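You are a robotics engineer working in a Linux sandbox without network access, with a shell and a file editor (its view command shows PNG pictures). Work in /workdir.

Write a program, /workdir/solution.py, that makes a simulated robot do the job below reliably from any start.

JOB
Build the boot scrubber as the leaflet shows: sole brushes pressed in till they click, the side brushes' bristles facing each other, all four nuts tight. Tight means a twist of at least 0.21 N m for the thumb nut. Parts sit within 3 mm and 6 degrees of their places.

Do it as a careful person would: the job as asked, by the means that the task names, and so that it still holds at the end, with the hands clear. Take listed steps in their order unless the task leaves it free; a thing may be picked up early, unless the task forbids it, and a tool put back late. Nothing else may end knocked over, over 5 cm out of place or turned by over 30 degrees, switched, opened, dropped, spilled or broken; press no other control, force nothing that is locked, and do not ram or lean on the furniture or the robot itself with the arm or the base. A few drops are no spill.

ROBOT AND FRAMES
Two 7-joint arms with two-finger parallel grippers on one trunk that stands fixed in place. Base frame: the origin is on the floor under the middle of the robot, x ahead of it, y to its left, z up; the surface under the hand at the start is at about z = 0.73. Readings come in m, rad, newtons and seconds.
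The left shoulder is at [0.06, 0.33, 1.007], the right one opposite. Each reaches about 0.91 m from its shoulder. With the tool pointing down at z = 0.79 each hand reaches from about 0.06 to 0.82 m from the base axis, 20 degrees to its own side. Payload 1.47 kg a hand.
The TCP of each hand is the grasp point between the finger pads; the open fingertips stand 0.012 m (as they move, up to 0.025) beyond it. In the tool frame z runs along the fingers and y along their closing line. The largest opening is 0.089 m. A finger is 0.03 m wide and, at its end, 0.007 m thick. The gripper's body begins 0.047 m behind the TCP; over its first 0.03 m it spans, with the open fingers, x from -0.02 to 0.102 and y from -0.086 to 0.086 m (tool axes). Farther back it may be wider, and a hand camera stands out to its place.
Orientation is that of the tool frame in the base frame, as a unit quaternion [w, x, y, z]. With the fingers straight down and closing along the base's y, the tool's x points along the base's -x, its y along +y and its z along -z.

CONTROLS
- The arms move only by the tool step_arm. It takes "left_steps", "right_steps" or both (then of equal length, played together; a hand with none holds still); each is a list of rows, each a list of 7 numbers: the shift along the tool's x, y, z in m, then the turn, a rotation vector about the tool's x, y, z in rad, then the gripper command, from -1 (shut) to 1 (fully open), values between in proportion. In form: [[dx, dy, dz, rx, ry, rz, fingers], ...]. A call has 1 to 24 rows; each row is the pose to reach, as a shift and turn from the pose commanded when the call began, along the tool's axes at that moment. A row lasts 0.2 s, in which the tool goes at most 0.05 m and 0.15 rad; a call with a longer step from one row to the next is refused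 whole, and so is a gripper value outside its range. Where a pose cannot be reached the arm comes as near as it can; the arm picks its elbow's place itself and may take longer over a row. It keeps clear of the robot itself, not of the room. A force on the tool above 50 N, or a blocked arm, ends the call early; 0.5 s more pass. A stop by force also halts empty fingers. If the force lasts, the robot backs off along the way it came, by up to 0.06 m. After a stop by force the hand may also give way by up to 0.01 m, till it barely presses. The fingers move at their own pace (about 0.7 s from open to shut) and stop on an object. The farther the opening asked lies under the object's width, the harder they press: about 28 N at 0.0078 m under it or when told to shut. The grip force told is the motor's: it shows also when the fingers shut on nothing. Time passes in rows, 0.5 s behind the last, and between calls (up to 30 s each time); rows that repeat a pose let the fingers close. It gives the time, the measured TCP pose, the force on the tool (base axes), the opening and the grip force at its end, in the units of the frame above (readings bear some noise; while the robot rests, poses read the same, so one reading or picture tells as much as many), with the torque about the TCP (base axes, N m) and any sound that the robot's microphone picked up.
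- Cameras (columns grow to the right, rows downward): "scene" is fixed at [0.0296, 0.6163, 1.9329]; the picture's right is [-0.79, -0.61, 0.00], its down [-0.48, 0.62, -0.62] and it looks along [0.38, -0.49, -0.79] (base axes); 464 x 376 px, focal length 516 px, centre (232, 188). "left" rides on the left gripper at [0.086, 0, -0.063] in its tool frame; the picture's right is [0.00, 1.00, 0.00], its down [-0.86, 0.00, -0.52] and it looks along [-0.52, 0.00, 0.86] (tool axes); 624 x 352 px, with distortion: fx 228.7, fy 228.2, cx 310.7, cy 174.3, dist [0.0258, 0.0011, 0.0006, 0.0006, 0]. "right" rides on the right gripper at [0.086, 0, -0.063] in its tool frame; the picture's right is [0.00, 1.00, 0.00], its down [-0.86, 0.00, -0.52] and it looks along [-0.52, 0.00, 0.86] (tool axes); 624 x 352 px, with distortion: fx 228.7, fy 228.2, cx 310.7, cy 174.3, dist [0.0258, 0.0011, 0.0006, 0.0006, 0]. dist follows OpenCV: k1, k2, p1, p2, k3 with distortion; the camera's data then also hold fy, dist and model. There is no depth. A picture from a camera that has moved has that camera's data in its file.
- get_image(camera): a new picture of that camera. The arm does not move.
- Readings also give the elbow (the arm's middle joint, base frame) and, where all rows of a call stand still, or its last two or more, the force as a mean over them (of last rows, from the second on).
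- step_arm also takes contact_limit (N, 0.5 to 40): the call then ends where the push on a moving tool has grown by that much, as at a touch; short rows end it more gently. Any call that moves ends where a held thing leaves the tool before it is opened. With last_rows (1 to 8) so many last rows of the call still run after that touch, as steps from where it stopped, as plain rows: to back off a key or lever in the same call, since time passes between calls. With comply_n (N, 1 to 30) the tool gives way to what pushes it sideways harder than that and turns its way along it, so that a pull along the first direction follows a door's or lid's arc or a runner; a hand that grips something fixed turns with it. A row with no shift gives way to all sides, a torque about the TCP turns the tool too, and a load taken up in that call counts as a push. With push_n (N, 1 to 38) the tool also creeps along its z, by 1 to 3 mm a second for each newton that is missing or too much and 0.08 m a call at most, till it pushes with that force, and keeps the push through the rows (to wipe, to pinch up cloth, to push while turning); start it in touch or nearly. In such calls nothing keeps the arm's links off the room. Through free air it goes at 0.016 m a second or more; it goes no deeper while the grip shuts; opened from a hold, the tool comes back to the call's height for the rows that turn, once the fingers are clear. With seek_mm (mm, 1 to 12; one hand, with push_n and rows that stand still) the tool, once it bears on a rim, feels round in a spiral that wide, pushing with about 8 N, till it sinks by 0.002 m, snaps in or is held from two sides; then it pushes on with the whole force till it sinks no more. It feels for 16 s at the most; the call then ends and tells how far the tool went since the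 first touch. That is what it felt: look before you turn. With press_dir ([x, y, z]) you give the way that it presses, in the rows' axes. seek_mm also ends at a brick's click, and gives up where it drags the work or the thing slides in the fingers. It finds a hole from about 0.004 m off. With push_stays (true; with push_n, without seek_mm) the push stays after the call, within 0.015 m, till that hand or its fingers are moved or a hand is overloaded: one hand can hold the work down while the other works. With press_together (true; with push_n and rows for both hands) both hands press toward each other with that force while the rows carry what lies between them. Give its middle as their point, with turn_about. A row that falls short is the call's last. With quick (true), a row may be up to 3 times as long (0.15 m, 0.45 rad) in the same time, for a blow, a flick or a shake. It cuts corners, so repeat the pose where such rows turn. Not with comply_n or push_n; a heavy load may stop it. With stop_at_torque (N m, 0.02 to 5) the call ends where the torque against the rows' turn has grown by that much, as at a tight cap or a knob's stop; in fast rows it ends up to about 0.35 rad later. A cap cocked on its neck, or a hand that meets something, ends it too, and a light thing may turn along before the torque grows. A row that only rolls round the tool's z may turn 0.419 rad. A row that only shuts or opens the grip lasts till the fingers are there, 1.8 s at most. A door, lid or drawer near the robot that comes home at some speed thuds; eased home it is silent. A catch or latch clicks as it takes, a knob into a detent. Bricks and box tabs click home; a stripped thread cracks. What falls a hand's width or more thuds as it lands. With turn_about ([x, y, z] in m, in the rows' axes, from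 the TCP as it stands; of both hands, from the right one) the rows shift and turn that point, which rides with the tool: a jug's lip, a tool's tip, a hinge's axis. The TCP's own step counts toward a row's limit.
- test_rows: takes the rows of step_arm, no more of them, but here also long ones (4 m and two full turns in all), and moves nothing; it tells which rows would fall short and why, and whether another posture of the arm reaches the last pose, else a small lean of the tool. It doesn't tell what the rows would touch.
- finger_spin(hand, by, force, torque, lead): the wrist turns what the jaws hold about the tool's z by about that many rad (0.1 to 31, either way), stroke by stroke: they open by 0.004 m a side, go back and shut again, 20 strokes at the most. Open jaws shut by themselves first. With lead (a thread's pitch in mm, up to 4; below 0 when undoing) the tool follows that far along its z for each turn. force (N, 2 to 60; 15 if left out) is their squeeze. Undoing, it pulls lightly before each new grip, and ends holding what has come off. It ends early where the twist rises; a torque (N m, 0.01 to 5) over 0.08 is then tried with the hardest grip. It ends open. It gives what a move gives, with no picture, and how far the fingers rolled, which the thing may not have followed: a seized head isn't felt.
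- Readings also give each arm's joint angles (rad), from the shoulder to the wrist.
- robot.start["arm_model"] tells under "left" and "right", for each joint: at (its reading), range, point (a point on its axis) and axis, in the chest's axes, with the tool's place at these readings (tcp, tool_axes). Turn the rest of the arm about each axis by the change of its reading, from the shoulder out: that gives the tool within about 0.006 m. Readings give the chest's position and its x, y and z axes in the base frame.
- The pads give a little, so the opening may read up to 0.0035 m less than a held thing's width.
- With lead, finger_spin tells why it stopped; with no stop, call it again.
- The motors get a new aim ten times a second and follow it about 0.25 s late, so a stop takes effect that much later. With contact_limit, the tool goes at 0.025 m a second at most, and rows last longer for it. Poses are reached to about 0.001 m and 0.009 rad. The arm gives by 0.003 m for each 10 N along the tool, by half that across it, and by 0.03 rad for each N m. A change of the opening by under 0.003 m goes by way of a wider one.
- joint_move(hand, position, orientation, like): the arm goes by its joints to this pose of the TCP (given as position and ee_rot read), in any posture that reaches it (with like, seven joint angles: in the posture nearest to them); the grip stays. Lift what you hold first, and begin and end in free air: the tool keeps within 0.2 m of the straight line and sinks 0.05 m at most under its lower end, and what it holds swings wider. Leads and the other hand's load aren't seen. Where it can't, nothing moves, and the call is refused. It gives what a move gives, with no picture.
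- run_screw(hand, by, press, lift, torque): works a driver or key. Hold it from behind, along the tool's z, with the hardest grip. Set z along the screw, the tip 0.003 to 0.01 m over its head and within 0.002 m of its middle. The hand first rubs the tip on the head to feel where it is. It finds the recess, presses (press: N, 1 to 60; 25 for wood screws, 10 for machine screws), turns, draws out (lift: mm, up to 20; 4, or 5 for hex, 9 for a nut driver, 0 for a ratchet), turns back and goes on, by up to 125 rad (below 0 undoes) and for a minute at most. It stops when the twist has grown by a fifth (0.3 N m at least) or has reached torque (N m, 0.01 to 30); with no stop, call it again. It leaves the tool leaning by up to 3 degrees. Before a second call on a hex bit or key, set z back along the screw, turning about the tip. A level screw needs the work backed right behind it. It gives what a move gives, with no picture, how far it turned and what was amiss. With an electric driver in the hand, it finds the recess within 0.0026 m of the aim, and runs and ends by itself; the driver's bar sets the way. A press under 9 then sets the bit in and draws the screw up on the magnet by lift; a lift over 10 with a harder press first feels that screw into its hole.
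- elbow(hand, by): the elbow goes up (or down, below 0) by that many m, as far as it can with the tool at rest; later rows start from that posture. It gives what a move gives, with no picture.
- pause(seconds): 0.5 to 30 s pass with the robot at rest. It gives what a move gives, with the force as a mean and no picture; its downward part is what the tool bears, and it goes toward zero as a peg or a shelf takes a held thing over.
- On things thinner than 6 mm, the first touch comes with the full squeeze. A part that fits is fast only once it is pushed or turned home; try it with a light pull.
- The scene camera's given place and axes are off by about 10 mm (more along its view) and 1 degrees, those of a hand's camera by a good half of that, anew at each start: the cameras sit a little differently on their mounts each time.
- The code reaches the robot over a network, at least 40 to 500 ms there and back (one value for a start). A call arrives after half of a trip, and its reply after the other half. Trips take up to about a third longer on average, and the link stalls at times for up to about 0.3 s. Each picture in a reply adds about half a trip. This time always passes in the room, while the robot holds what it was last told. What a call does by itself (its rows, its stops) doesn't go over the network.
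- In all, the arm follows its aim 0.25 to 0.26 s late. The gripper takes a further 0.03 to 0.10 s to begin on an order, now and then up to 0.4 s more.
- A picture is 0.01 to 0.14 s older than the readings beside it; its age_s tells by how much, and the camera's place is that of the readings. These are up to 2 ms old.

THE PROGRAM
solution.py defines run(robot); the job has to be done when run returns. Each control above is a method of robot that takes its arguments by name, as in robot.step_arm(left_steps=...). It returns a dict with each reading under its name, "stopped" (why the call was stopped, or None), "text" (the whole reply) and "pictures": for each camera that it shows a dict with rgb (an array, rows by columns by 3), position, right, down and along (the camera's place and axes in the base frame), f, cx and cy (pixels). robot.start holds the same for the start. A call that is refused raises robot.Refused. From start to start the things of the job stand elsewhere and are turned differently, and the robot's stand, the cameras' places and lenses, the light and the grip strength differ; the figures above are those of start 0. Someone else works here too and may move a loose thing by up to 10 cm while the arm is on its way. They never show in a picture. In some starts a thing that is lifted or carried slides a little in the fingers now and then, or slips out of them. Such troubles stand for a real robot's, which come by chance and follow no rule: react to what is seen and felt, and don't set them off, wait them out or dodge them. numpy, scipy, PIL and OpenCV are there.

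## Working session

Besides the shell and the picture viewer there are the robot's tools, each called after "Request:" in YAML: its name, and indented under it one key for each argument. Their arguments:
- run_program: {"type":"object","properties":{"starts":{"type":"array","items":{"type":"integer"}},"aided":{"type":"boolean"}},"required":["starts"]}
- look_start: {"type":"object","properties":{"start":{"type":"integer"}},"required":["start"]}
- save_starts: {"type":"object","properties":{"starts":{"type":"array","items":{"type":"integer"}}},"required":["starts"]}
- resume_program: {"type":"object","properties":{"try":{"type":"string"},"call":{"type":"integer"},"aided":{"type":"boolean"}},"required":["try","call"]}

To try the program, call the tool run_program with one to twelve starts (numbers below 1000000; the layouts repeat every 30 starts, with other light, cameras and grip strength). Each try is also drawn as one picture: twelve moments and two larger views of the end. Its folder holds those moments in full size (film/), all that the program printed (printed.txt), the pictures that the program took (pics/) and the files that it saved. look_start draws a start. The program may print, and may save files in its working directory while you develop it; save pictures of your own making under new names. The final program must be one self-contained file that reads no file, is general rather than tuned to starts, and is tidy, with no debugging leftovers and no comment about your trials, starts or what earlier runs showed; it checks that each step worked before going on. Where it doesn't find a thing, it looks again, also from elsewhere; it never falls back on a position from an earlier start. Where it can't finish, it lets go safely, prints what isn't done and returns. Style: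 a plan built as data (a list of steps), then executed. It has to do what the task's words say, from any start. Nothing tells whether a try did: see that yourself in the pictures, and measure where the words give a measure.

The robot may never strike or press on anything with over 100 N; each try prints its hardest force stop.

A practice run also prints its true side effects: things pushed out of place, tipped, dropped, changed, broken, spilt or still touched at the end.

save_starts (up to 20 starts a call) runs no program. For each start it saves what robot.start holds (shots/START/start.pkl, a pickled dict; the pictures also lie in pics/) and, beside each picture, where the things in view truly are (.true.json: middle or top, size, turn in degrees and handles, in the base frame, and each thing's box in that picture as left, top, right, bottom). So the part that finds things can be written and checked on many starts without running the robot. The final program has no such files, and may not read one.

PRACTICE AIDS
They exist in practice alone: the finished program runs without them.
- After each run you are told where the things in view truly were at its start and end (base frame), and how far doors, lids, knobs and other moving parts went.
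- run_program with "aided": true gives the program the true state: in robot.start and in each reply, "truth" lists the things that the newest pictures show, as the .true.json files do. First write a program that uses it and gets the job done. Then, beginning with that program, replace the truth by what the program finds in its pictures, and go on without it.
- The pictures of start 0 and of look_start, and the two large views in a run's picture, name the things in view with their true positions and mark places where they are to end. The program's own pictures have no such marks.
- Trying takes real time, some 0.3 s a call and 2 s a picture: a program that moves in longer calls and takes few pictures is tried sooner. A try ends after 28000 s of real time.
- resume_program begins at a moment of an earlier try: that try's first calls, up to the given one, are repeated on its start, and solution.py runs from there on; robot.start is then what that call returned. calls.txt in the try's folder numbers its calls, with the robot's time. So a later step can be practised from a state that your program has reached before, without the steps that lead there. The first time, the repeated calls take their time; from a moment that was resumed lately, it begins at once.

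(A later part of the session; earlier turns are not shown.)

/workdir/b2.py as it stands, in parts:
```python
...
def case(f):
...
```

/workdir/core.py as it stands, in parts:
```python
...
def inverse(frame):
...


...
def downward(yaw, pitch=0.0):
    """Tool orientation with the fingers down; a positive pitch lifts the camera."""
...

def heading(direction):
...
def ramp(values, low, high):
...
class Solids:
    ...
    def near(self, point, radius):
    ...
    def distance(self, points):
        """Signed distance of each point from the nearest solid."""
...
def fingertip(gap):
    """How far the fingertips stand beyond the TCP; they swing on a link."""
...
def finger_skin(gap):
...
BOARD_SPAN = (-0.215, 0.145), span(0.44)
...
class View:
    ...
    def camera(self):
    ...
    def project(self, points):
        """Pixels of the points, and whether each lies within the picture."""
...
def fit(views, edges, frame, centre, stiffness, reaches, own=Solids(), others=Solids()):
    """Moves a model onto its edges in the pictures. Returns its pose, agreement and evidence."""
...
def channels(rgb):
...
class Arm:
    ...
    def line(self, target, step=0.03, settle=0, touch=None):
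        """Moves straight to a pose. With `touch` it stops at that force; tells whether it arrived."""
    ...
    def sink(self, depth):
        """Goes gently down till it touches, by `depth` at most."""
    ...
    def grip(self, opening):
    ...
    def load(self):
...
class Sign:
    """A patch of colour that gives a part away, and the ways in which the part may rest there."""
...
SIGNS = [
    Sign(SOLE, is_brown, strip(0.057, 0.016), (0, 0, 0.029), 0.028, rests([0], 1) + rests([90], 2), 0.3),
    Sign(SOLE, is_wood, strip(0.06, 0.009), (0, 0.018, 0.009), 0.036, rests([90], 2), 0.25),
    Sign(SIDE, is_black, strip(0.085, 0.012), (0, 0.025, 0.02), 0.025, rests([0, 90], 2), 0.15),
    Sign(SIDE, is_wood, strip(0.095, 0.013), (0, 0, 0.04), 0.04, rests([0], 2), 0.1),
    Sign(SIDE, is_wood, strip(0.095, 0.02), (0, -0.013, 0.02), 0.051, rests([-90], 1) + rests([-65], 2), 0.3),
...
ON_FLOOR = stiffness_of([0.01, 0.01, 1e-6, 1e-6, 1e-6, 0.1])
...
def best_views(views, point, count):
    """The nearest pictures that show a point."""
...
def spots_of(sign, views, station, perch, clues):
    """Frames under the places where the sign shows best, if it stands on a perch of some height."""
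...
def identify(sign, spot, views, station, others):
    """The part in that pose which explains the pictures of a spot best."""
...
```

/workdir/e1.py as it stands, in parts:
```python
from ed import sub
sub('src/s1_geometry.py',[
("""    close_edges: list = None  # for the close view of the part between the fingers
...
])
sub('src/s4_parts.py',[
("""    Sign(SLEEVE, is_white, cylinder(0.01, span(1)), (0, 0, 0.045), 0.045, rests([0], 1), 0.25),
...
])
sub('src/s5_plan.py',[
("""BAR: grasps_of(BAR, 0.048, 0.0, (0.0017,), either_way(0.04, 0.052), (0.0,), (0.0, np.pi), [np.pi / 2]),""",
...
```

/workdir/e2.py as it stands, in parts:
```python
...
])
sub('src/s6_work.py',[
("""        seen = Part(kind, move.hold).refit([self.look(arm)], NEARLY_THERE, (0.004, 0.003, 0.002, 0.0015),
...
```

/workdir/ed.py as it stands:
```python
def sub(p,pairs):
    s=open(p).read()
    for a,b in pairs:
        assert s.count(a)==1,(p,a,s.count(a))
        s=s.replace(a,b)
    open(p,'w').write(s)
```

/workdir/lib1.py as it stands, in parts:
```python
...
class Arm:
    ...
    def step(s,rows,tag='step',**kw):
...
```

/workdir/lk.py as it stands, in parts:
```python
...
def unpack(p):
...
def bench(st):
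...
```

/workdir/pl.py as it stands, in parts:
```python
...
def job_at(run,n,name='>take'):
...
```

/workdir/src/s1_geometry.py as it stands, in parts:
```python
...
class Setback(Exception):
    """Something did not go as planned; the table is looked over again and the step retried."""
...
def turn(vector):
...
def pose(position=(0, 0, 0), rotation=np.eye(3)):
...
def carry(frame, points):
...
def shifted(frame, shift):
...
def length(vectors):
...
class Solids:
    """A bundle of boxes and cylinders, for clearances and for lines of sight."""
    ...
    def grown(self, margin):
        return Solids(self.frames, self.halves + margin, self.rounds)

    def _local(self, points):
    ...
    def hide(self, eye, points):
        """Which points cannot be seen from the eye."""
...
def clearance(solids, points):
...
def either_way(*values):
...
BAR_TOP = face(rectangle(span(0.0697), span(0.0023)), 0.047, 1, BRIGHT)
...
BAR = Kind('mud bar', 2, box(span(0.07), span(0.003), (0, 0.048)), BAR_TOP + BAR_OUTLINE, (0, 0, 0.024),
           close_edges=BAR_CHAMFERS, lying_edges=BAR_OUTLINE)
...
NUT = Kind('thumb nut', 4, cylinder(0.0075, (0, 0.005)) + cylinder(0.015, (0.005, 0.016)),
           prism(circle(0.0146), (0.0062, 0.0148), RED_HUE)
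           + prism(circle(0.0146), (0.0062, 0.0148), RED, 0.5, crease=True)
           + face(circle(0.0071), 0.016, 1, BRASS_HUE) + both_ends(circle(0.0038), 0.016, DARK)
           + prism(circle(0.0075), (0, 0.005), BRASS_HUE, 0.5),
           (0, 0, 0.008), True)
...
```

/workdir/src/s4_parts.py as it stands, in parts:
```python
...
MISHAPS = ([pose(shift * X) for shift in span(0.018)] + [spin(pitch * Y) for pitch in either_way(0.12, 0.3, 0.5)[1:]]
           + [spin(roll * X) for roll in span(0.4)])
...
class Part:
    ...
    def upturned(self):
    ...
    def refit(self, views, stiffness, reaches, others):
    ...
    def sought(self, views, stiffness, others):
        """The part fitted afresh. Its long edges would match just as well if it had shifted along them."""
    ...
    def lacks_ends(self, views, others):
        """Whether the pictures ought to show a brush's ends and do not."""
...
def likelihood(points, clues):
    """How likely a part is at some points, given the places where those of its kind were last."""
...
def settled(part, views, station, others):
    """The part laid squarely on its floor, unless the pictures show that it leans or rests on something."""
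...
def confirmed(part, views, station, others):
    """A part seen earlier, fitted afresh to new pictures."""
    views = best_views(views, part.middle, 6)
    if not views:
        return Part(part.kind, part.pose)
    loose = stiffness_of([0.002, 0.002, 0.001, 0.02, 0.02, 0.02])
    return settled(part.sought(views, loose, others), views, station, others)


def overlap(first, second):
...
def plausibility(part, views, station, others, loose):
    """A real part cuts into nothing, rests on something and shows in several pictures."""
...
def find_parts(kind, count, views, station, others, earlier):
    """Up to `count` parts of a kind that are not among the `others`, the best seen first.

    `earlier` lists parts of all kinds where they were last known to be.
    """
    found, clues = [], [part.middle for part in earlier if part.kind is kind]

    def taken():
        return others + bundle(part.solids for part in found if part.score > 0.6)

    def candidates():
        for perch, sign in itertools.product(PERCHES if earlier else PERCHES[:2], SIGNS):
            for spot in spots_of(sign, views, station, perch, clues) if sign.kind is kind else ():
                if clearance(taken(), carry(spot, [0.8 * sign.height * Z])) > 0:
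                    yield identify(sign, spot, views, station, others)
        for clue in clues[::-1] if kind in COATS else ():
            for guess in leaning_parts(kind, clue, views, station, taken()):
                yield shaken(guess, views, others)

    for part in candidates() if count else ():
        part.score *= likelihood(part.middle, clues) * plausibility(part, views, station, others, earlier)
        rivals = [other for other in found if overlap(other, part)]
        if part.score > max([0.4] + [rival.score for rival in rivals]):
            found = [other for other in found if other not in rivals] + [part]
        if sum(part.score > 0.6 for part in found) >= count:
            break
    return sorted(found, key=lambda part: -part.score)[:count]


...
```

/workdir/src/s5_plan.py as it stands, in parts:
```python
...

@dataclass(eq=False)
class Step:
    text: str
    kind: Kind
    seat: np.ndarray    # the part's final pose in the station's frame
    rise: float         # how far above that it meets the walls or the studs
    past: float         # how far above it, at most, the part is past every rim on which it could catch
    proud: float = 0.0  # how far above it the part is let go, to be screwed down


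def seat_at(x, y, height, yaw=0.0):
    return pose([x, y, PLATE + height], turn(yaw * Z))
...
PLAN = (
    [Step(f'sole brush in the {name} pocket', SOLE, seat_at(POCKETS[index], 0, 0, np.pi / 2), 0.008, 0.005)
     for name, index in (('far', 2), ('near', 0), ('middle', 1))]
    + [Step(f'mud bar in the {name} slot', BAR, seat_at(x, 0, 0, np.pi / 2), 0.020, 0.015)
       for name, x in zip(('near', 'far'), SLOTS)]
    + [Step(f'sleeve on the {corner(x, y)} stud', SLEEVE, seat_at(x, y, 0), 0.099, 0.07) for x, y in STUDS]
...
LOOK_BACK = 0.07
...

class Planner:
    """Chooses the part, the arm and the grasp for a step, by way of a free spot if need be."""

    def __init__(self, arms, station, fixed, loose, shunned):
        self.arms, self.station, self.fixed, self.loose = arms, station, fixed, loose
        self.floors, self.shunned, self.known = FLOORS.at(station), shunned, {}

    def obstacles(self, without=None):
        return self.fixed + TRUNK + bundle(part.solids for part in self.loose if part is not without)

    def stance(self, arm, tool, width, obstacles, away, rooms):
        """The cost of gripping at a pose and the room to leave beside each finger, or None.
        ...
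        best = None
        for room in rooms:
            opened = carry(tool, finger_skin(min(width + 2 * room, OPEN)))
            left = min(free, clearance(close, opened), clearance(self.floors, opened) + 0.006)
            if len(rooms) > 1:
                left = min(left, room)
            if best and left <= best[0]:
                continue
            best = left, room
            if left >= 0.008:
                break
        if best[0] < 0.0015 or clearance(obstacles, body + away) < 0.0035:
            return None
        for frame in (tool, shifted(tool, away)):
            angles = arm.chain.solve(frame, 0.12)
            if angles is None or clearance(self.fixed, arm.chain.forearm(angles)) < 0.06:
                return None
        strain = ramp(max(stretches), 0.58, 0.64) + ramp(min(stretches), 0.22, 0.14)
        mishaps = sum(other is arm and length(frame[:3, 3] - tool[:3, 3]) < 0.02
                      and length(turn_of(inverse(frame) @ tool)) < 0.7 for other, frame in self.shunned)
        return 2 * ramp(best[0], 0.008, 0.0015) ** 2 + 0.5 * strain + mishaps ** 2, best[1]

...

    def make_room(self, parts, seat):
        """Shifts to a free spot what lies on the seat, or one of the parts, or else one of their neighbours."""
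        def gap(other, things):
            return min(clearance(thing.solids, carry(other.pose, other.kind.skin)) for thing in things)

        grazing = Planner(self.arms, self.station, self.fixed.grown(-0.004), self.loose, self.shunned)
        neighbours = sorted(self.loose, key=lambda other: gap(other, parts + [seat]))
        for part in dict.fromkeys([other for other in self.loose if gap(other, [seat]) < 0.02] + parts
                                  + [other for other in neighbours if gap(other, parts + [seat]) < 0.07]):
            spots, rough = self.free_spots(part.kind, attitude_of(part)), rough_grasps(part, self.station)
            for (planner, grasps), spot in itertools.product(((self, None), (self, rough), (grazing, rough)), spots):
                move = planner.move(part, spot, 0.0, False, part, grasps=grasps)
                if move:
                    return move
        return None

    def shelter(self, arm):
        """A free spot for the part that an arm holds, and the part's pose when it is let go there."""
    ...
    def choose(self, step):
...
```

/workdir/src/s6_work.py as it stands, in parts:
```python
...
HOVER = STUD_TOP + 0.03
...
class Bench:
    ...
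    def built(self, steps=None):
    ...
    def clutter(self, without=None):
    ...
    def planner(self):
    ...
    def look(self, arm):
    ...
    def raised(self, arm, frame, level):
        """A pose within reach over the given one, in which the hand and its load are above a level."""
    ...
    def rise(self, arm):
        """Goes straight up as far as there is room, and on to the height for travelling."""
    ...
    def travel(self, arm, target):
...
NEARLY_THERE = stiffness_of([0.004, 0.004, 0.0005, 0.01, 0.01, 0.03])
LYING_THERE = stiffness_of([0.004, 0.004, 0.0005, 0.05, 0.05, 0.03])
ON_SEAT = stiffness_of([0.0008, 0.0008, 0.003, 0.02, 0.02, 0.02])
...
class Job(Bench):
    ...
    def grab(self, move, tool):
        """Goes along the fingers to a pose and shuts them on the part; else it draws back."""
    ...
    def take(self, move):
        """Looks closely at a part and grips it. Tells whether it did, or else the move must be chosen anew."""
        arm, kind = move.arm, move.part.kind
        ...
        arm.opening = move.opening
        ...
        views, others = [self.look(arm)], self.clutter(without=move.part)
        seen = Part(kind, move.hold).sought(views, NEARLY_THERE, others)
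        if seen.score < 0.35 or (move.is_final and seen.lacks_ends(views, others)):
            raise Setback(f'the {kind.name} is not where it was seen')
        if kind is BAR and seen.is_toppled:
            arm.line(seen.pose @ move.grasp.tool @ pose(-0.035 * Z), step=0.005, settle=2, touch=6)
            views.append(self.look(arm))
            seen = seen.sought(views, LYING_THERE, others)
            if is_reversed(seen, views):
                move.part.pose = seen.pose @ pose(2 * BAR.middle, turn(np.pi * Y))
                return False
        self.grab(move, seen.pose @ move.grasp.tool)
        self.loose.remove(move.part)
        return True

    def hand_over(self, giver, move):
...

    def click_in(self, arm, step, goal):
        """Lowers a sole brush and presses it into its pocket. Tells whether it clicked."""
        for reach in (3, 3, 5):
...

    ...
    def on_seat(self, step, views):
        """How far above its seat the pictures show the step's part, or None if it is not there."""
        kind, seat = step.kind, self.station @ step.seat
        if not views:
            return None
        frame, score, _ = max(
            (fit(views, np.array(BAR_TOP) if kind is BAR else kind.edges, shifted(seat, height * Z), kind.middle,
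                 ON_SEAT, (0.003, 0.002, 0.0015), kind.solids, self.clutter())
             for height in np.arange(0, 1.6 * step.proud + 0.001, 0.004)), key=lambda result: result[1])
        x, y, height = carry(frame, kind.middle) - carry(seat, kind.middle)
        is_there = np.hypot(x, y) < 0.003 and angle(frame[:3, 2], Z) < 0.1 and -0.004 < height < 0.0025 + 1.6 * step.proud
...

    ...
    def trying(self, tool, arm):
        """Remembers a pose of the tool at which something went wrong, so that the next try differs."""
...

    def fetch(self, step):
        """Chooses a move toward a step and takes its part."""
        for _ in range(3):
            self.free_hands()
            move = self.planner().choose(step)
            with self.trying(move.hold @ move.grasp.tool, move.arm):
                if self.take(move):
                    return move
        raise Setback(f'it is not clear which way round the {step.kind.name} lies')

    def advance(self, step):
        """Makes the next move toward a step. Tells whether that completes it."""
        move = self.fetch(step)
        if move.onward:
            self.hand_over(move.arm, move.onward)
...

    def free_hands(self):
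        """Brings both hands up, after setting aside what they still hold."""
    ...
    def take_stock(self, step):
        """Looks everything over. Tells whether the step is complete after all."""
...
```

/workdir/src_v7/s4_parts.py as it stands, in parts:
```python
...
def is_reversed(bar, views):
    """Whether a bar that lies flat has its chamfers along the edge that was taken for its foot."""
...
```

View /workdir/v/a.png

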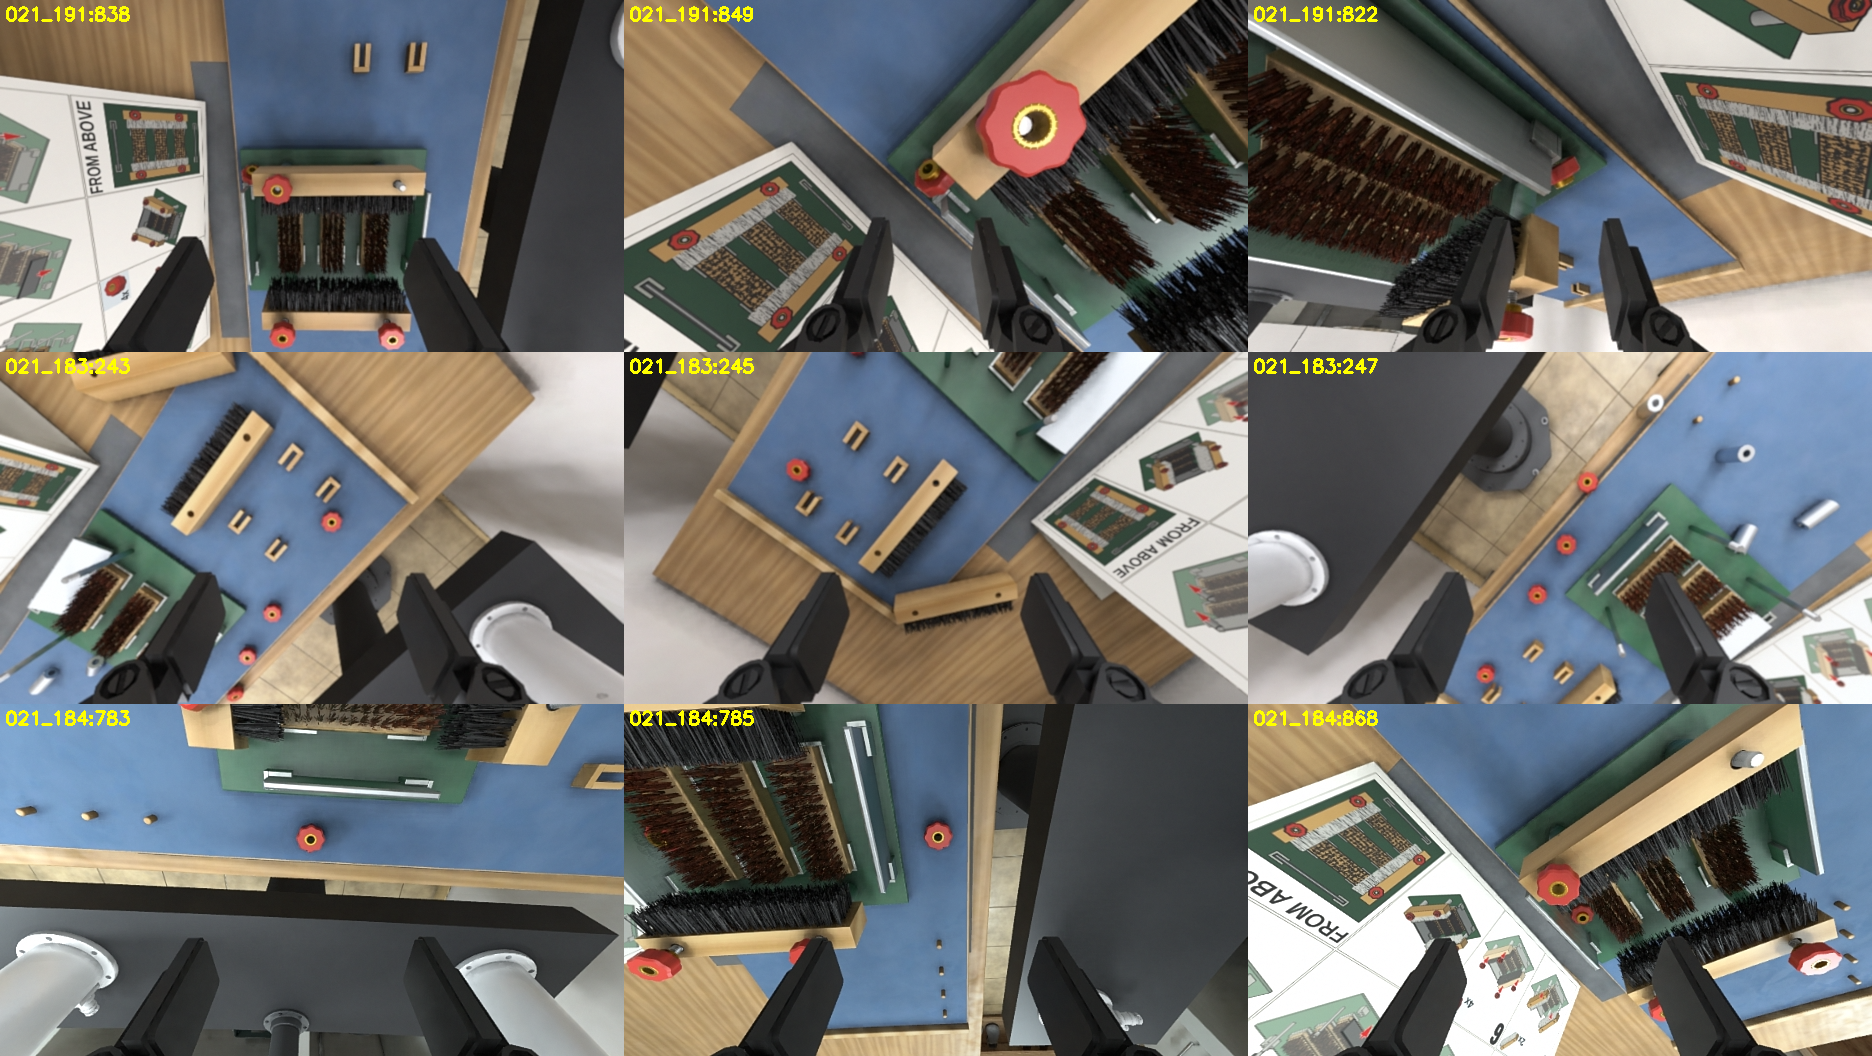

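```bash
cd /workdir && export OMP_NUM_THREADS=1 OPENBLAS_NUM_THREADS=1 && cat > e.py <<'E'
from ed import sub
sub('src/s1_geometry.py',[("""        return Solids(self.frames, self.halves + margin, self.rounds)
""","""        return Solids(self.frames, np.maximum(self.halves + margin, np.minimum(self.halves, 0.002)), self.rounds)
""")])
sub('src/s5_plan.py',[("""            best = left, room
""","""            best = left, room, opened
"""),
("""        if best[0] < 0.0015 or clearance(obstacles, body + away) < 0.0035:
            return None
""","""        if (best[0] < 0.0015 or clearance(obstacles, body + away) < 0.0035
                or any(clearance(close, best[2] + share * away) < 0.001 for share in (0.15, 0.3, 0.5))):
            return None
""")])
sub('src/s4_parts.py',[("""    def candidates():
""","""    def candidates():
        yield from (confirmed(part, views, station, others) for part in earlier if part.kind is kind)
"""),
('''    """A part seen earlier, fitted afresh to new pictures."""
''','''    """A part that was seen or let go earlier, fitted afresh to new pictures."""
'''),
("""    return settled(part.sought(views, loose, others), views, station, others)
""","""    fits = [part.sought(views, loose, others)]
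    if not part.kind.is_round and fits[0].score < 0.6:
        fits += [Part(part.kind, part.pose @ change).refit(views, loose, (0.005, 0.003, 0.002, 0.0015), others)
                 for change in MISHAPS]
    return settled(max(fits, key=lambda each: each.score), views, station, others)
""")])
sub('src/s6_work.py',[
("""        seen = Part(kind, move.hold).sought(views, NEARLY_THERE, others)
        if seen.score < 0.35 or (move.is_final and seen.lacks_ends(views, others)):
            raise Setback(f'the {kind.name} is not where it was seen')
        if kind is BAR and seen.is_toppled:
            arm.line(seen.pose @ move.grasp.tool @ pose(-0.035 * Z), step=0.005, settle=2, touch=6)
            views.append(self.look(arm))
            seen = seen.sought(views, LYING_THERE, others)
            if is_reversed(seen, views):
                move.part.pose = seen.pose @ pose(2 * BAR.middle, turn(np.pi * Y))
                return False
        self.grab(move, seen.pose @ move.grasp.tool)
        self.loose.remove(move.part)
        return True
""","""        seen = Part(kind, move.hold)
        if others.hide(views[0].camera[:3, 3], carry(move.hold, kind.skin)).mean() < 0.8:
            seen = seen.sought(views, LYING_THERE if kind is BAR and seen.is_toppled else NEARLY_THERE, others)
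            if seen.score < 0.35 or (move.is_final and seen.lacks_ends(views, others)):
                raise Setback(f'the {kind.name} is not where it was seen')
            if kind is NUT and seen.tilt < 0.16 and seen.upturned.sought(views, NEARLY_THERE, others).score > seen.score:
                raise Setback('the thumb nut lies the other way up')
        self.grab(move, seen.pose @ move.grasp.tool)
        self.loose.remove(move.part)
"""),
('''grips it. Tells whether it did, or else the move must be chosen anew."""''','''grips it. A part that is hidden from there is gripped where it was last seen."""'''),
('''    def fetch(self, step):
        """Chooses a move toward a step and takes its part."""
        for _ in range(3):
            self.free_hands()
            move = self.planner().choose(step)
            with self.trying(move.hold @ move.grasp.tool, move.arm):
                if self.take(move):
                    return move
        raise Setback(f'it is not clear which way round the {step.kind.name} lies')

''',''),
("""        move = self.fetch(step)
""","""        self.free_hands()
        move = self.planner().choose(step)
        with self.trying(move.hold @ move.grasp.tool, move.arm):
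            self.take(move)
"""),
("""        if not views:
            return None
        frame, score, _ = max(
            (fit(views, np.array(BAR_TOP) if kind is BAR else kind.edges, shifted(seat, height * Z), kind.middle,
                 ON_SEAT, (0.003, 0.002, 0.0015), kind.solids, self.clutter())
             for height in np.arange(0, 1.6 * step.proud + 0.001, 0.004)), key=lambda result: result[1])
""","""        if len(views) < (3 if kind is BAR else 1):
            return None
        edges, starts = kind.edges, [shifted(seat, height * Z) for height in np.arange(0, 1.6 * step.proud + 0.001, 0.004)]
        if kind is BAR:  # either end may be riding on its bracket
            edges, starts = np.array(BAR_TOP), [seat @ pose(0.07 * abs(pitch) * Z, turn(pitch * Y)) for pitch in either_way(0.15)]
        frame, score, _ = max((fit(views, edges, start, kind.middle, ON_SEAT, (0.003, 0.002, 0.0015), kind.solids, self.clutter())
                               for start in starts), key=lambda result: result[1])
""")])
E
python e.py; cat t_cover.py; cat > t_b8.py <<'E'
from lk import *
for run,n,i,st,sv,P,t,res in pickle.load(open('barseat.pkl','rb')):
    b=bench(st); V=[unpack(p) for p in P][:4]; seat=b.station@PLAN[i].seat; c=carry(seat,BAR.middle); d=1e3*length(c-t['centre']) if t else 999
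    if len(V)<2: continue
    r=b.on_seat(PLAN[i],V)
    if (r is not None)!=(d<3): print('WRONG',run,n,d,r)
    if sv and 3<d<18 and b.astray:
        p=confirmed(b.astray[-1],[unpack(p) for p in P],b.station,b.built()); print(run,n,'t',t['tilt'],'%.0f err %.1f s %.2f'%(np.degrees(p.tilt),1e3*length(p.middle-t['centre']),p.score))
E
python t_b8.py
(python b2.py '0[12][19]*_mud' > v/o1.txt 2>&1 &) ; sleep 3; (python b2.py '0[12][139]*_thu' > v/o2.txt 2>&1 &)
```

```text
import sys; sys.path.insert(0,'.')
from solution import *
from truth import start,base
from mont import mont
ims=[]
for s in (2,22,25,8,10,0):
    st=start(s); B=base(s)
    class R: start=st
    arms=[Arm(R,n) for n in ('left','right')]; H=np.pi/2; views=[]
    for a in arms:
        p = within(a, B[0], B[1], 0.93, 0.66); az = np.arctan2(*(p - a.chain.shoulder)[1::-1])
        for k in range(4): views.append((a,pose(p, downward(az + a.side * (0.6 + k * 1.7)))))
        for dx, dy, yaw, pitch in ((-0.2, 0.08, H, 0.3), (0.08, 0.31, H, 0.3), (-0.08, 0.38, -H, 0.3), (-0.2, 0.33, H, 0.3)):
            views.append((a,pose(within(a, B[0] + dx, B[1] + a.side * dy, 1.0, 0.62), downward(a.side * yaw, pitch))))
    xs=np.arange(.35,-.27,-.005); ys=np.arange(.62,-.62,-.005)
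    P=np.stack(np.broadcast_arrays(xs[:,None]+B[0],ys[None]+B[1],.76),-1).reshape(-1,3); n=np.zeros(len(P))
    for k,(a,t) in enumerate(views):
        q=a.chain.solve(t)
        if q is None: print(s,a.name,'no ik'); continue
        if k%8<4 and len(sys.argv)>1: continue
        C=t@CAMERA; Q=carry(inverse(C),P); u=Q[:,0]/Q[:,2]*229; v=Q[:,1]/Q[:,2]*229
        n+=(Q[:,2]>0)&(abs(u)<290)&(abs(v)<168)&(length(Q)<.5)&~fingers(OPEN).at(t).hide(C[:3,3],P)
    im=cv2.applyColorMap((np.minimum(n,6)*42).astype('u1').reshape(len(xs),-1),cv2.COLORMAP_JET); im[n.reshape(len(xs),-1)<2]=0
    cv2.rectangle(im,(int(.18/.005),int(.205/.005)),(int(1.06/.005),int(.565/.005)),(255,255,255)); ims.append(im)
mont(ims,'v/a.png',3,2.4)
019_start114 167 t 11 10 err 0.9 s 0.68
019_start71 163 t 9 9 err 0.5 s 0.75
021_start188 403 t 171 8 err 0.9 s 0.70
021_start190 390 t 9 8 err 1.1 s 0.71
```

```bash
cd /workdir && export OMP_NUM_THREADS=1 OPENBLAS_NUM_THREADS=1 && cat > e.py <<'E'
from ed import sub
sub('src/s5_plan.py',[('''class Planner:
''','''@dataclass(eq=False)
class Drag:
    """An arm bears on a part with shut fingers and draws it along."""
    arm: Arm
    part: Part
    tool: np.ndarray
    shift: np.ndarray


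class Planner:
'''),
('''    def make_room(self, parts, seat):
        """Shifts to a free spot what lies on the seat, or one of the parts, or else one of their neighbours."""
''','''    def ways_out(self, part):
        """Level shifts that bring a part to where it has more room, the best first."""
        obstacles, skin, ways = self.obstacles(part).near(part.middle, 0.3), carry(part.pose, part.kind.skin), []
        column = np.concatenate([skin[::3] + height * Z for height in (0, 0.03, 0.06)])
        for bearing, reach in itertools.product(np.arange(16) * np.pi / 8, (0.025, 0.05, 0.09, 0.14)):
            shift = self.station[:3, :3] @ turn(bearing * Z) @ (reach * X)
            rooms = [clearance(obstacles, skin + share * shift) for share in np.linspace(0, 1, 15)]
            before, after = (np.minimum(obstacles.distance(points), 0.04).mean() for points in (column, column + shift))
            if (min(rooms) > min(rooms[0], 0.003) - 0.002 and after > before + 0.003
                    and carry(inverse(self.station), part.middle + shift)[0] > BOARD_SPAN[0][0] + 0.04):
                ways.append((after - 0.05 * reach, shift))
        return [shift for _, shift in sorted(ways, key=lambda way: -way[0])]

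    def drag(self, part):
        """A way to draw a part out of a place where it cannot be gripped, or None."""
        obstacles, touches = self.obstacles(part), []
        for yaw, pitch, along in itertools.product(heading(self.station[:, 0]) + np.arange(8) * np.pi / 4, either_way(0.3),
                                                   [0] if part.kind.is_round else either_way(0.03)):
            tool = pose(part.middle + along * part.pose[:3, 0] + 0.1 * Z, downward(yaw, pitch))
            tool = tool @ pose([-0.014 * np.sign(pitch), 0, -fingertip(0)])
            for _ in range(8):
                tool = shifted(tool, -clearance(part.solids, carry(tool, finger_skin(0))) * Z)
            touches += [(stance[0] + 2 * abs(pitch) + 20 * abs(along), arm, tool) for arm in self.arms
                        if (stance := self.stance(arm, tool, 0, obstacles, LOOK_BACK * Z, (0,)))]
        for (_, arm, tool), shift in itertools.product(sorted(touches, key=lambda touch: touch[0]), self.ways_out(part)):
            if all(self.stance(arm, shifted(tool, share * shift), 0, obstacles, (share == 1) * LOOK_BACK * Z, (0,))
                   for share in np.linspace(1, 0.1, 10)):
                return Drag(arm, part, tool, shift)
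        return None

    def make_room(self, parts, seat):
        """Shifts to a free spot what lies on the seat, or one of the parts, or else one of their neighbours.

        If none of them can be gripped, one is dragged.
        """
'''),
('''        for part in dict.fromkeys([other for other in self.loose if gap(other, [seat]) < 0.02] + parts
                                  + [other for other in neighbours if gap(other, parts + [seat]) < 0.07]):
''','''        hindrances = dict.fromkeys([other for other in self.loose if gap(other, [seat]) < 0.02] + parts
                                   + [other for other in neighbours if gap(other, parts + [seat]) < 0.07])
        for part in hindrances:
'''),
('''                if move:
                    return move
        return None

    def shelter''','''                if move:
                    return move
        return next(filter(None, (planner.drag(part) for part in hindrances for planner in (self, grazing))), None)

    def shelter''')])
sub('src/s6_work.py',[("others).score > seen.score:","others).score > seen.score + 0.05:"),
('''    def click_in(self, arm, step, goal):
''','''    def draw_out(self, drag):
        arm = drag.arm
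        self.shunned.append((arm, drag.tool))
        self.travel(arm, self.raised(arm, drag.tool, HOVER))
        arm.grip(0)
        if arm.line(shifted(drag.tool, LOOK_BACK * Z), step=0.005, touch=6) and arm.line(
                shifted(drag.tool, 0.005 * Z), step=0.005, touch=6):
            arm.sink(0.012)
            arm.line(shifted(arm.aim, -0.0015 * Z), touch=10)
            arm.line(shifted(arm.aim, drag.shift), step=0.004, touch=12)
            self.astray.append(Part(drag.part.kind, shifted(drag.part.pose, drag.shift)))
        self.rise(arm)

    def click_in(self, arm, step, goal):
'''),
('''        with self.trying(move.hold @ move.grasp.tool, move.arm):
            self.take(move)
''','''        if isinstance(move, Drag):
            self.draw_out(move)
            return self.take_stock(step)
        with self.trying(move.hold @ move.grasp.tool, move.arm):
            self.take(move)
''')])
E
python e.py; cat > t_d.py <<'E'
from pl import *
for run,n in (('021_183',249),('021_191',846)):
    j,e=job_at(run,n,'<find_loose'); t=time.time(); step=[s for s in PLAN if s not in j.done][0]
    try: m=j.planner().choose(step)
    except Setback as x: print(x); continue
    I=inverse(j.station)
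    print(run,type(m).__name__,m.arm.name,m.part.kind.name,carry(I,m.part.middle),'%.0fs'%(time.time()-t))
    if isinstance(m,Drag): print(I@m.tool,I[:3,:3]@m.shift)
    else:
        print(I@m.hold@m.grasp.tool,m.cost,m.opening); t=time.time(); m=j.planner().drag(m.part); print(m and (I@m.tool,I[:3,:3]@m.shift),time.time()-t)
E
python t_d.py; cat v/o1.txt; cat v/o2.txt
```

```text
021_183 Drag left mud bar [ 0.1025 -0.0114  0.7723] 37s
[[-0.     -1.      0.      0.1025]
 [-1.      0.      0.     -0.0114]
 [-0.     -0.     -1.      0.8029]
 [ 0.      0.      0.      1.    ]] [0.0536 0.1293 0.    ]
021_191 Move left thumb nut [ 0.1129 -0.0896  0.7676] 38s
[[-0.1529 -0.9423 -0.2977  0.1205]
 [-0.8111  0.2918 -0.507  -0.0766]
 [ 0.5646  0.164  -0.8089  0.7883]
 [ 0.      0.      0.      1.    ]] 4.9850356039319 0.037802495119598094
(array([[-0.6755,  0.7071, -0.209 ,  0.1275],
       [ 0.6755,  0.7071,  0.209 , -0.1042],
       [ 0.2955,  0.    , -0.9553,  0.799 ],
       [ 0.    ,  0.    ,  0.    ,  1.    ]]), array([ 0.0354, -0.0354,  0.    ])) 2.69950270652771
019_100_261_mud 4s ok t71/65 e1.7 s0.85
019_107_150_mud 7s ok t43/41 e1.3 s0.77
019_107_237_mud 0s mud  [-120    8  786] y90 t9: MISS
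019_112_171_mud 8s ok t69/62 e0.6 s0.81
019_114_167_mud 1s ok t11/10 e0.9 s0.68
019_114_235_mud 7s ok t90/90 e1.1 s0.73
019_114_464_mud 0s mud  [120   7 786] y90 t9: MISS
019_123_151_mud 19s ok t36/35 e0.9 s0.70
019_125_169_mud 6s ok t0/0 e0.1 s0.71
019_139_175_mud 7s ok t14/14 e1.7 s0.69
019_146_154_mud 21s ok t90/89 e0.7 s0.76
019_150_179_mud 6s ok t0/0 e0.2 s0.71
019_150_248_mud 2s mud  [-95 -21 771] y-89 t43: off 0 t33 s0.68
019_158_151_mud 15s ok t90/90 e0.7 s0.73
019_158_223_mud 1s mud  [-120   11  787] y90 t9: MISS
019_71_1020_mud 0s mud  [  27 -266  754] y-92 t90: MISS
019_71_163_mud 2s ok t9/9 e0.5 s0.75
019_71_225_mud 0s mud  [  31 -287  756] y-100 t90: MISS
019_71_737_mud 0s mud  [  27 -280  756] y-96 t90: MISS
013_16_408_thu 1s ok t0/0 e0.4 s0.92
013_16_519_thu 0s ok t0/0 e0.5 s0.88
013_23_540_thu 0s ok t0/0 e0.7 s0.85
013_23_603_thu 0s ok t0/0 e0.3 s0.85
013_34_437_thu 0s ok t0/0 e0.0 s0.91
013_40_339_thu 1s ok t0/0 e0.3 s0.83
013_40_458_thu 0s ok t0/0 e1.0 s0.88
013_52_428_thu 1s ok t0/0 e0.5 s0.86
013_57_528_thu 0s ok t0/0 e0.7 s0.90
013_59_707_thu 0s ok t0/0 e0.9 s0.89
013_59_772_thu 0s ok t0/0 e1.1 s0.84
013_6_617_thu 1s ok t0/0 e0.8 s0.84
013_6_685_thu 0s ok t0/0 e0.4 s0.91
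019_100_303_thu 1s ok t0/0 e0.3 s0.85
019_100_422_thu 0s ok t0/0 e0.8 s0.85
019_100_508_thu 0s ok t0/0 e0.5 s0.85
019_107_564_thu 1s ok t0/0 e0.0 s0.86
019_107_634_thu 10s thum [-224 -176  743] y-83 t57: off 5 t126 s0.52
019_112_235_thu 0s ok t0/0 e0.6 s0.85
019_112_328_thu 0s ok t0/0 e0.1 s0.85
019_112_372_thu 0s ok t0/0 e0.6 s0.83
019_114_372_thu 0s ok t0/0 e0.1 s0.85
019_114_732_thu 3s ok t155/155 e1.0 s0.78
019_114_798_thu 0s thum [-182   64  750] y12 t0: off 6 t176 s0.61
019_123_519_thu 1s ok t0/0 e0.3 s0.87
019_123_611_thu 0s ok t0/0 e0.6 s0.88
019_125_489_thu 1s ok t0/0 e0.2 s0.86
019_125_644_thu 0s ok t0/0 e0.4 s0.81
019_139_488_thu 1s ok t0/0 e0.3 s0.88
019_146_647_thu 1s ok t0/0 e0.4 s0.89
019_146_691_thu 2s ok t0/0 e0.4 s0.84
019_150_248_thu 1s ok t0/0 e0.9 s0.84
019_150_295_thu 2s thum [-131  157  750] y86 t0: off 6 t179 s0.61
019_150_531_thu 2s ok t0/0 e0.2 s0.86
019_150_575_thu 3s ok t0/0 e0.4 s0.87
019_150_619_thu 1s ok t0/0 e0.4 s0.87
019_150_662_thu 1s ok t0/0 e0.8 s0.88
019_150_706_thu 1s ok t0/0 e0.4 s0.87
019_150_749_thu 1s ok t0/0 e0.4 s0.88
019_150_792_thu 1s ok t0/0 e0.7 s0.86
019_158_223_thu 2s ok t0/0 e0.7 s0.89
019_158_270_thu 33s ok t90/90 e0.8 s0.51
019_158_310_thu 22s ok t0/0 e0.6 s0.90
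```

```bash
cd /workdir && export OMP_NUM_THREADS=1 OPENBLAS_NUM_THREADS=1 && pkill -f b2.py; cat > e.py <<'E'
from ed import sub
sub('src/s4_parts.py',[("""        yield from (confirmed(part, views, station, others) for part in earlier if part.kind is kind)
""",""),
("""    for part in candidates() if count else ():
        part.score *= likelihood(part.middle, clues) * plausibility(part, views, station, others, earlier)
        rivals = [other for other in found if overlap(other, part)]
        if part.score > max([0.4] + [rival.score for rival in rivals]):
            found = [other for other in found if other not in rivals] + [part]
        if sum(part.score > 0.6 for part in found) >= count:
            break
""","""    def weigh(part):
        part.score *= likelihood(part.middle, clues) * plausibility(part, views, station, others, earlier)
        rivals = [other for other in found if overlap(other, part)]
        if part.score > max([0.4] + [rival.score for rival in rivals]):
            found[:] = [other for other in found if other not in rivals] + [part]

    for candidate in candidates() if count else ():
        weigh(candidate)
        if sum(part.score > 0.6 for part in found) >= count:
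            break
    for former in earlier:
        if count and former.kind is kind:
            weigh(confirmed(former, views, station, others))
""")])
E
python e.py; (python b2.py '0[12][19]*_mud' > v/o1.txt 2>&1 &) ; sleep 3; timeout 560 python b2.py '0[12][19]*_thu' > v/o2.txt 2>&1; grep -v 'ok t0/0' v/o2.txt; wc -l v/o2.txt; cat v/o1.txt
```

```text
019_107_634_thu 9s thum [-224 -176  743] y-83 t57: off 5 t126 s0.52
019_114_732_thu 3s ok t155/155 e1.0 s0.78
019_158_270_thu 19s ok t90/90 e0.8 s0.51
019_71_1020_thu 10s thum [  22 -322  751] y26 t8: MISS
019_71_490_thu 13s thum [  20 -321  751] y18 t9: MISS
019_71_601_thu 8s ok t17/13 e0.2 s0.80
021_184_515_thu 16s thum [102  11 760] y-1 t180: MISS | GHOST thum [-204 -458  755] s0.49
021_184_639_thu 13s thum [102  14 760] y0 t180: MISS
021_184_785_thu 11s thum [102  12 760] y0 t180: MISS
021_184_957_thu 1s ok t180/180 e0.6 s0.86
021_186_696_thu 23s thum [ 118 -102  760] y24 t180: MISS
021_190_718_thu 2s ok t180/180 e0.6 s0.85
021_191_727_thu 3s ok t125/130 e0.8 s0.70
021_196_656_thu 13s ok t2/3 e0.4 s0.64
021_203_714_thu 1s ok t46/43 e1.0 s0.82
021_207_742_thu 7s ok t16/16 e0.3 s0.85
61 v/o2.txt
019_100_261_mud 3s ok t71/65 e1.7 s0.85
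019_107_150_mud 7s ok t43/41 e1.3 s0.77
019_107_237_mud 0s mud  [-120    8  786] y90 t9: MISS
019_112_171_mud 9s ok t69/62 e0.6 s0.81
019_114_167_mud 5s ok t11/10 e0.9 s0.68
019_114_235_mud 6s ok t90/90 e1.1 s0.73
019_114_464_mud 0s mud  [120   7 786] y90 t9: MISS
019_123_151_mud 12s ok t36/35 e0.9 s0.70
019_125_169_mud 2s ok t0/0 e0.1 s0.71
019_139_175_mud 3s ok t14/14 e1.7 s0.69
019_146_154_mud 13s ok t90/89 e0.7 s0.76
019_150_179_mud 5s ok t0/0 e0.2 s0.71
019_150_248_mud 1s mud  [-95 -21 771] y-89 t43: off 0 t33 s0.68
019_158_151_mud 11s ok t90/90 e0.7 s0.73
019_158_223_mud 0s mud  [-120   11  787] y90 t9: MISS
019_71_1020_mud 0s mud  [  27 -266  754] y-92 t90: MISS
019_71_163_mud 3s ok t9/9 e0.5 s0.75
019_71_225_mud 0s mud  [  31 -287  756] y-100 t90: MISS
019_71_737_mud 0s mud  [  27 -280  756] y-96 t90: MISS
021_180_183_mud 8s ok t55/50 e1.5 s0.83
021_183_249_mud 7s ok t68/68 e1.4 s0.88
021_184_193_mud 9s ok t55/51 e1.4 s0.75
021_186_298_mud 8s ok t90/90 e0.3 s0.78
021_188_243_mud 8s ok t90/86 e0.5 s0.79
021_188_283_mud 10s mud  [-111  -19  775] y-77 t90: off 3 t81 s0.69
021_188_530_mud 5s mud  [ 70 240 766] y90 t180: off 1 t0 s0.75
021_190_306_mud 5s ok t90/89 e0.3 s0.79
021_191_193_mud 9s mud  [ -60 -294  753] y-90 t68: off 2 t61 s0.77
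021_191_273_mud 4s ok t0/0 e0.9 s0.70
021_196_281_mud 4s ok t21/20 e1.2 s0.67
021_202_311_mud 5s ok t90/90 e0.7 s0.75
021_203_282_mud 5s ok t41/40 e0.5 s0.78
021_204_218_mud 7s ok t0/0 e0.6 s0.76
021_207_298_mud 5s ok t47/46 e0.5 s0.78
```

```bash
cd /workdir && export OMP_NUM_THREADS=1 OPENBLAS_NUM_THREADS=1 && cat > t_n.py <<'E'
from b2 import *
rows=[]
for c in sys.argv[1:]:
    kind,V,T,b,new=case(f'cases/{c}.pkl'); t=max(new,key=lambda t:t['tilt']); c0=np.array(t['centre']); o=b.built()+b.leaflet
    vs=best_views(V,c0,12); ims=[]
    for v in vs:
        px=v.project(c0[None])[0][0]; im=cv2.resize(cv2.getRectSubPix(v.raw.astype('u1'),(75,75),tuple(map(float,px))),None,fx=2,fy=2,interpolation=cv2.INTER_CUBIC)
        cv2.putText(im,'%d'%o.hide(v.camera[:3,3],c0[None])[0],(2,12),0,.45,(255,255,0),1); ims.append(im)
    rows.append(np.hstack(ims+[ims[0]*0]*(12-len(ims))))
    clues=[p.middle for p in b.loose+b.astray if p.kind is kind]
    for sp in spots_of(SIGNS[-1],V,b.station,0,clues):
        if length(sp[:2,3]-c0[:2])<.03: p=identify(SIGNS[-1],sp,V,b.station,o); print(c,'spot off %.0f'%(1e3*length(sp[:2,3]-c0[:2])),'%.2f t%.0f'%(p.score,np.degrees(p.tilt)),likelihood(p.middle,clues),plausibility(p,V,b.station,o,b.loose))
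    if t['tilt']>170: print(c,'true pose',Part(NUT,pose(c0,turn(np.pi*Y))@pose(-NUT.middle)).refit(vs[:6],ON_FLOOR,(.002,),o).score)
cv2.imwrite('v/a.png',np.vstack(rows)[...,::-1])
E
python t_n.py 019_107_634_thu 021_184_515_thu 021_184_639_thu 021_184_785_thu 021_186_696_thu
```

```text
019_107_634_thu spot off 2 0.88 t0 1.0 1.0
021_184_515_thu true pose 0.8319619168615777
021_184_639_thu spot off 3 0.49 t90 1.0 1.0
021_184_785_thu spot off 2 0.84 t0 1.0 1.0
021_186_696_thu true pose 0.8183279632783846
```

View /workdir/v/a.png

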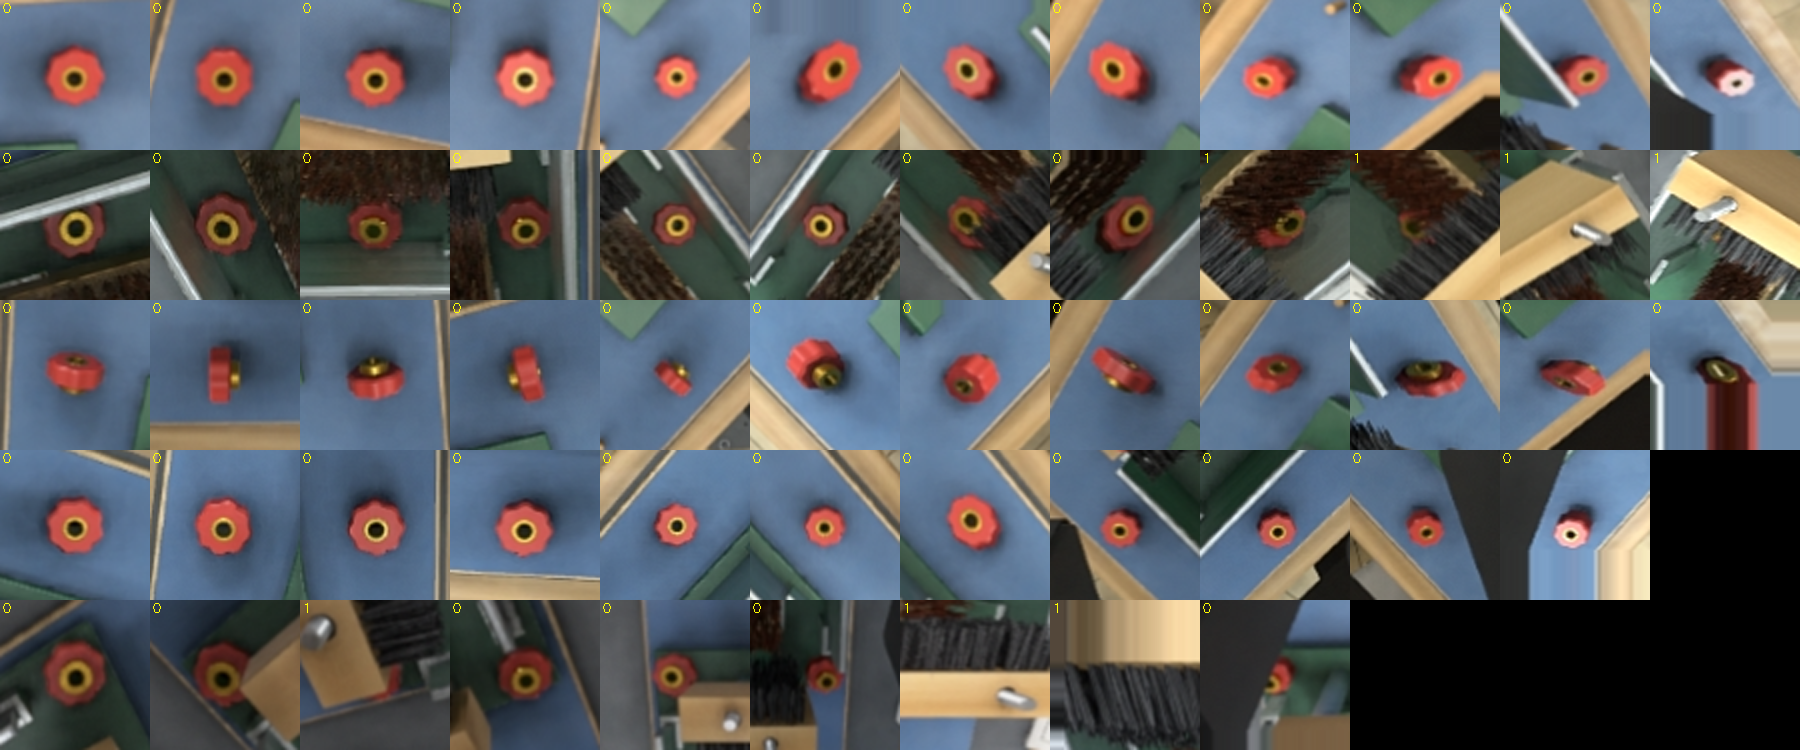

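```bash
cd /workdir && export OMP_NUM_THREADS=1 OPENBLAS_NUM_THREADS=1 && cat > t_n2.py <<'E'
from b2 import *
def red2(lo,hi,a=.16,b=.22):
    def f(rgb):
        red, green, _, total = channels(rgb); return ramp((red - green) / total, a, b) * ramp(red, lo, hi)
    return f
for c in sys.argv[1:]:
    kind,V,T,b,new=case(f'cases/{c}.pkl'); N=[t for t in T if t['name']=='thumb nut' and t['centre'][2]<.8]
    for name,f in (('old',is_red),('70',red2(70,95)),('55',red2(55,80,.18,.24)),('45',red2(45,70,.21,.27))):
        s=SIGNS[-1]; sg=Sign(s.kind,f,s.patch,s.spot,s.height,s.rests,s.least); r=[]
        for sp in spots_of(sg,V,b.station,0,[p.middle for p in b.loose+b.astray if p.kind is kind]):
            t=min(N,key=lambda t:length(sp[:2,3]-t['centre'][:2])); r.append('N%d'%t['tilt'] if length(sp[:2,3]-t['centre'][:2])<.008 else '-')
        print(c,name,len(N),*r)
E
python t_n2.py 019_107_634_thu 021_184_515_thu 021_184_639_thu 021_184_785_thu 021_186_696_thu 019_71_490_thu 021_180_82_sol 021_196_82_sol 021_207_83_sol 021_188_108_sol
```

```text
019_107_634_thu old 2 N0 N57 - -
019_107_634_thu 70 2 N57 N0 -
019_107_634_thu 55 2 N57 N0 -
019_107_634_thu 45 2 N57 N0 -
021_184_515_thu old 4 N0 N0 -
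021_184_515_thu 70 4 N0 N0 N90 N180
021_184_515_thu 55 4 N0 - N0 N180
021_184_515_thu 45 4 N0 N90 N0 N180
021_184_639_thu old 2 N90 -
021_184_639_thu 70 2 N90 N180 -
021_184_639_thu 55 2 N90 - N180
021_184_639_thu 45 2 N90 -
021_184_785_thu old 2 N0
021_184_785_thu 70 2 N0 N180
021_184_785_thu 55 2 N0 N180
021_184_785_thu 45 2 N0
021_186_696_thu old 4 N0 N0 N0
021_186_696_thu 70 4 N0 N0 N0 N180
021_186_696_thu 55 4 N0 N0 N0 N180
021_186_696_thu 45 4 N0 N0 N0 N180
019_71_490_thu old 4 N0 N0 N0
019_71_490_thu 70 4 N0 N0 N0
019_71_490_thu 55 4 N0 N0 N0
019_71_490_thu 45 4 N0 N0 N0
021_180_82_sol old 4 N0 N0 N0 N0
021_180_82_sol 70 4 N0 N0 N0 N0
021_180_82_sol 55 4 N0 N0 N0 N0
021_180_82_sol 45 4 N0 N0 N0 N0
021_196_82_sol old 4 N25 N0 N0 N0
021_196_82_sol 70 4 N0 N25 N0 N0
021_196_82_sol 55 4 N25 N0 N0 N0
021_196_82_sol 45 4 N25 N0 N0 N0
021_207_83_sol old 4 N0 N0 N0 N90 -
021_207_83_sol 70 4 N0 N0 N90 N0 - -
021_207_83_sol 55 4 N0 N90 N0 N0 - -
021_207_83_sol 45 4 N90 N0 N0 N0 -
021_188_108_sol old 4 N0 N0 N0 N90
021_188_108_sol 70 4 N0 N0 N90 N0
021_188_108_sol 55 4 N0 N90 N0 N0
021_188_108_sol 45 4 N0 N0 N90 N0
```

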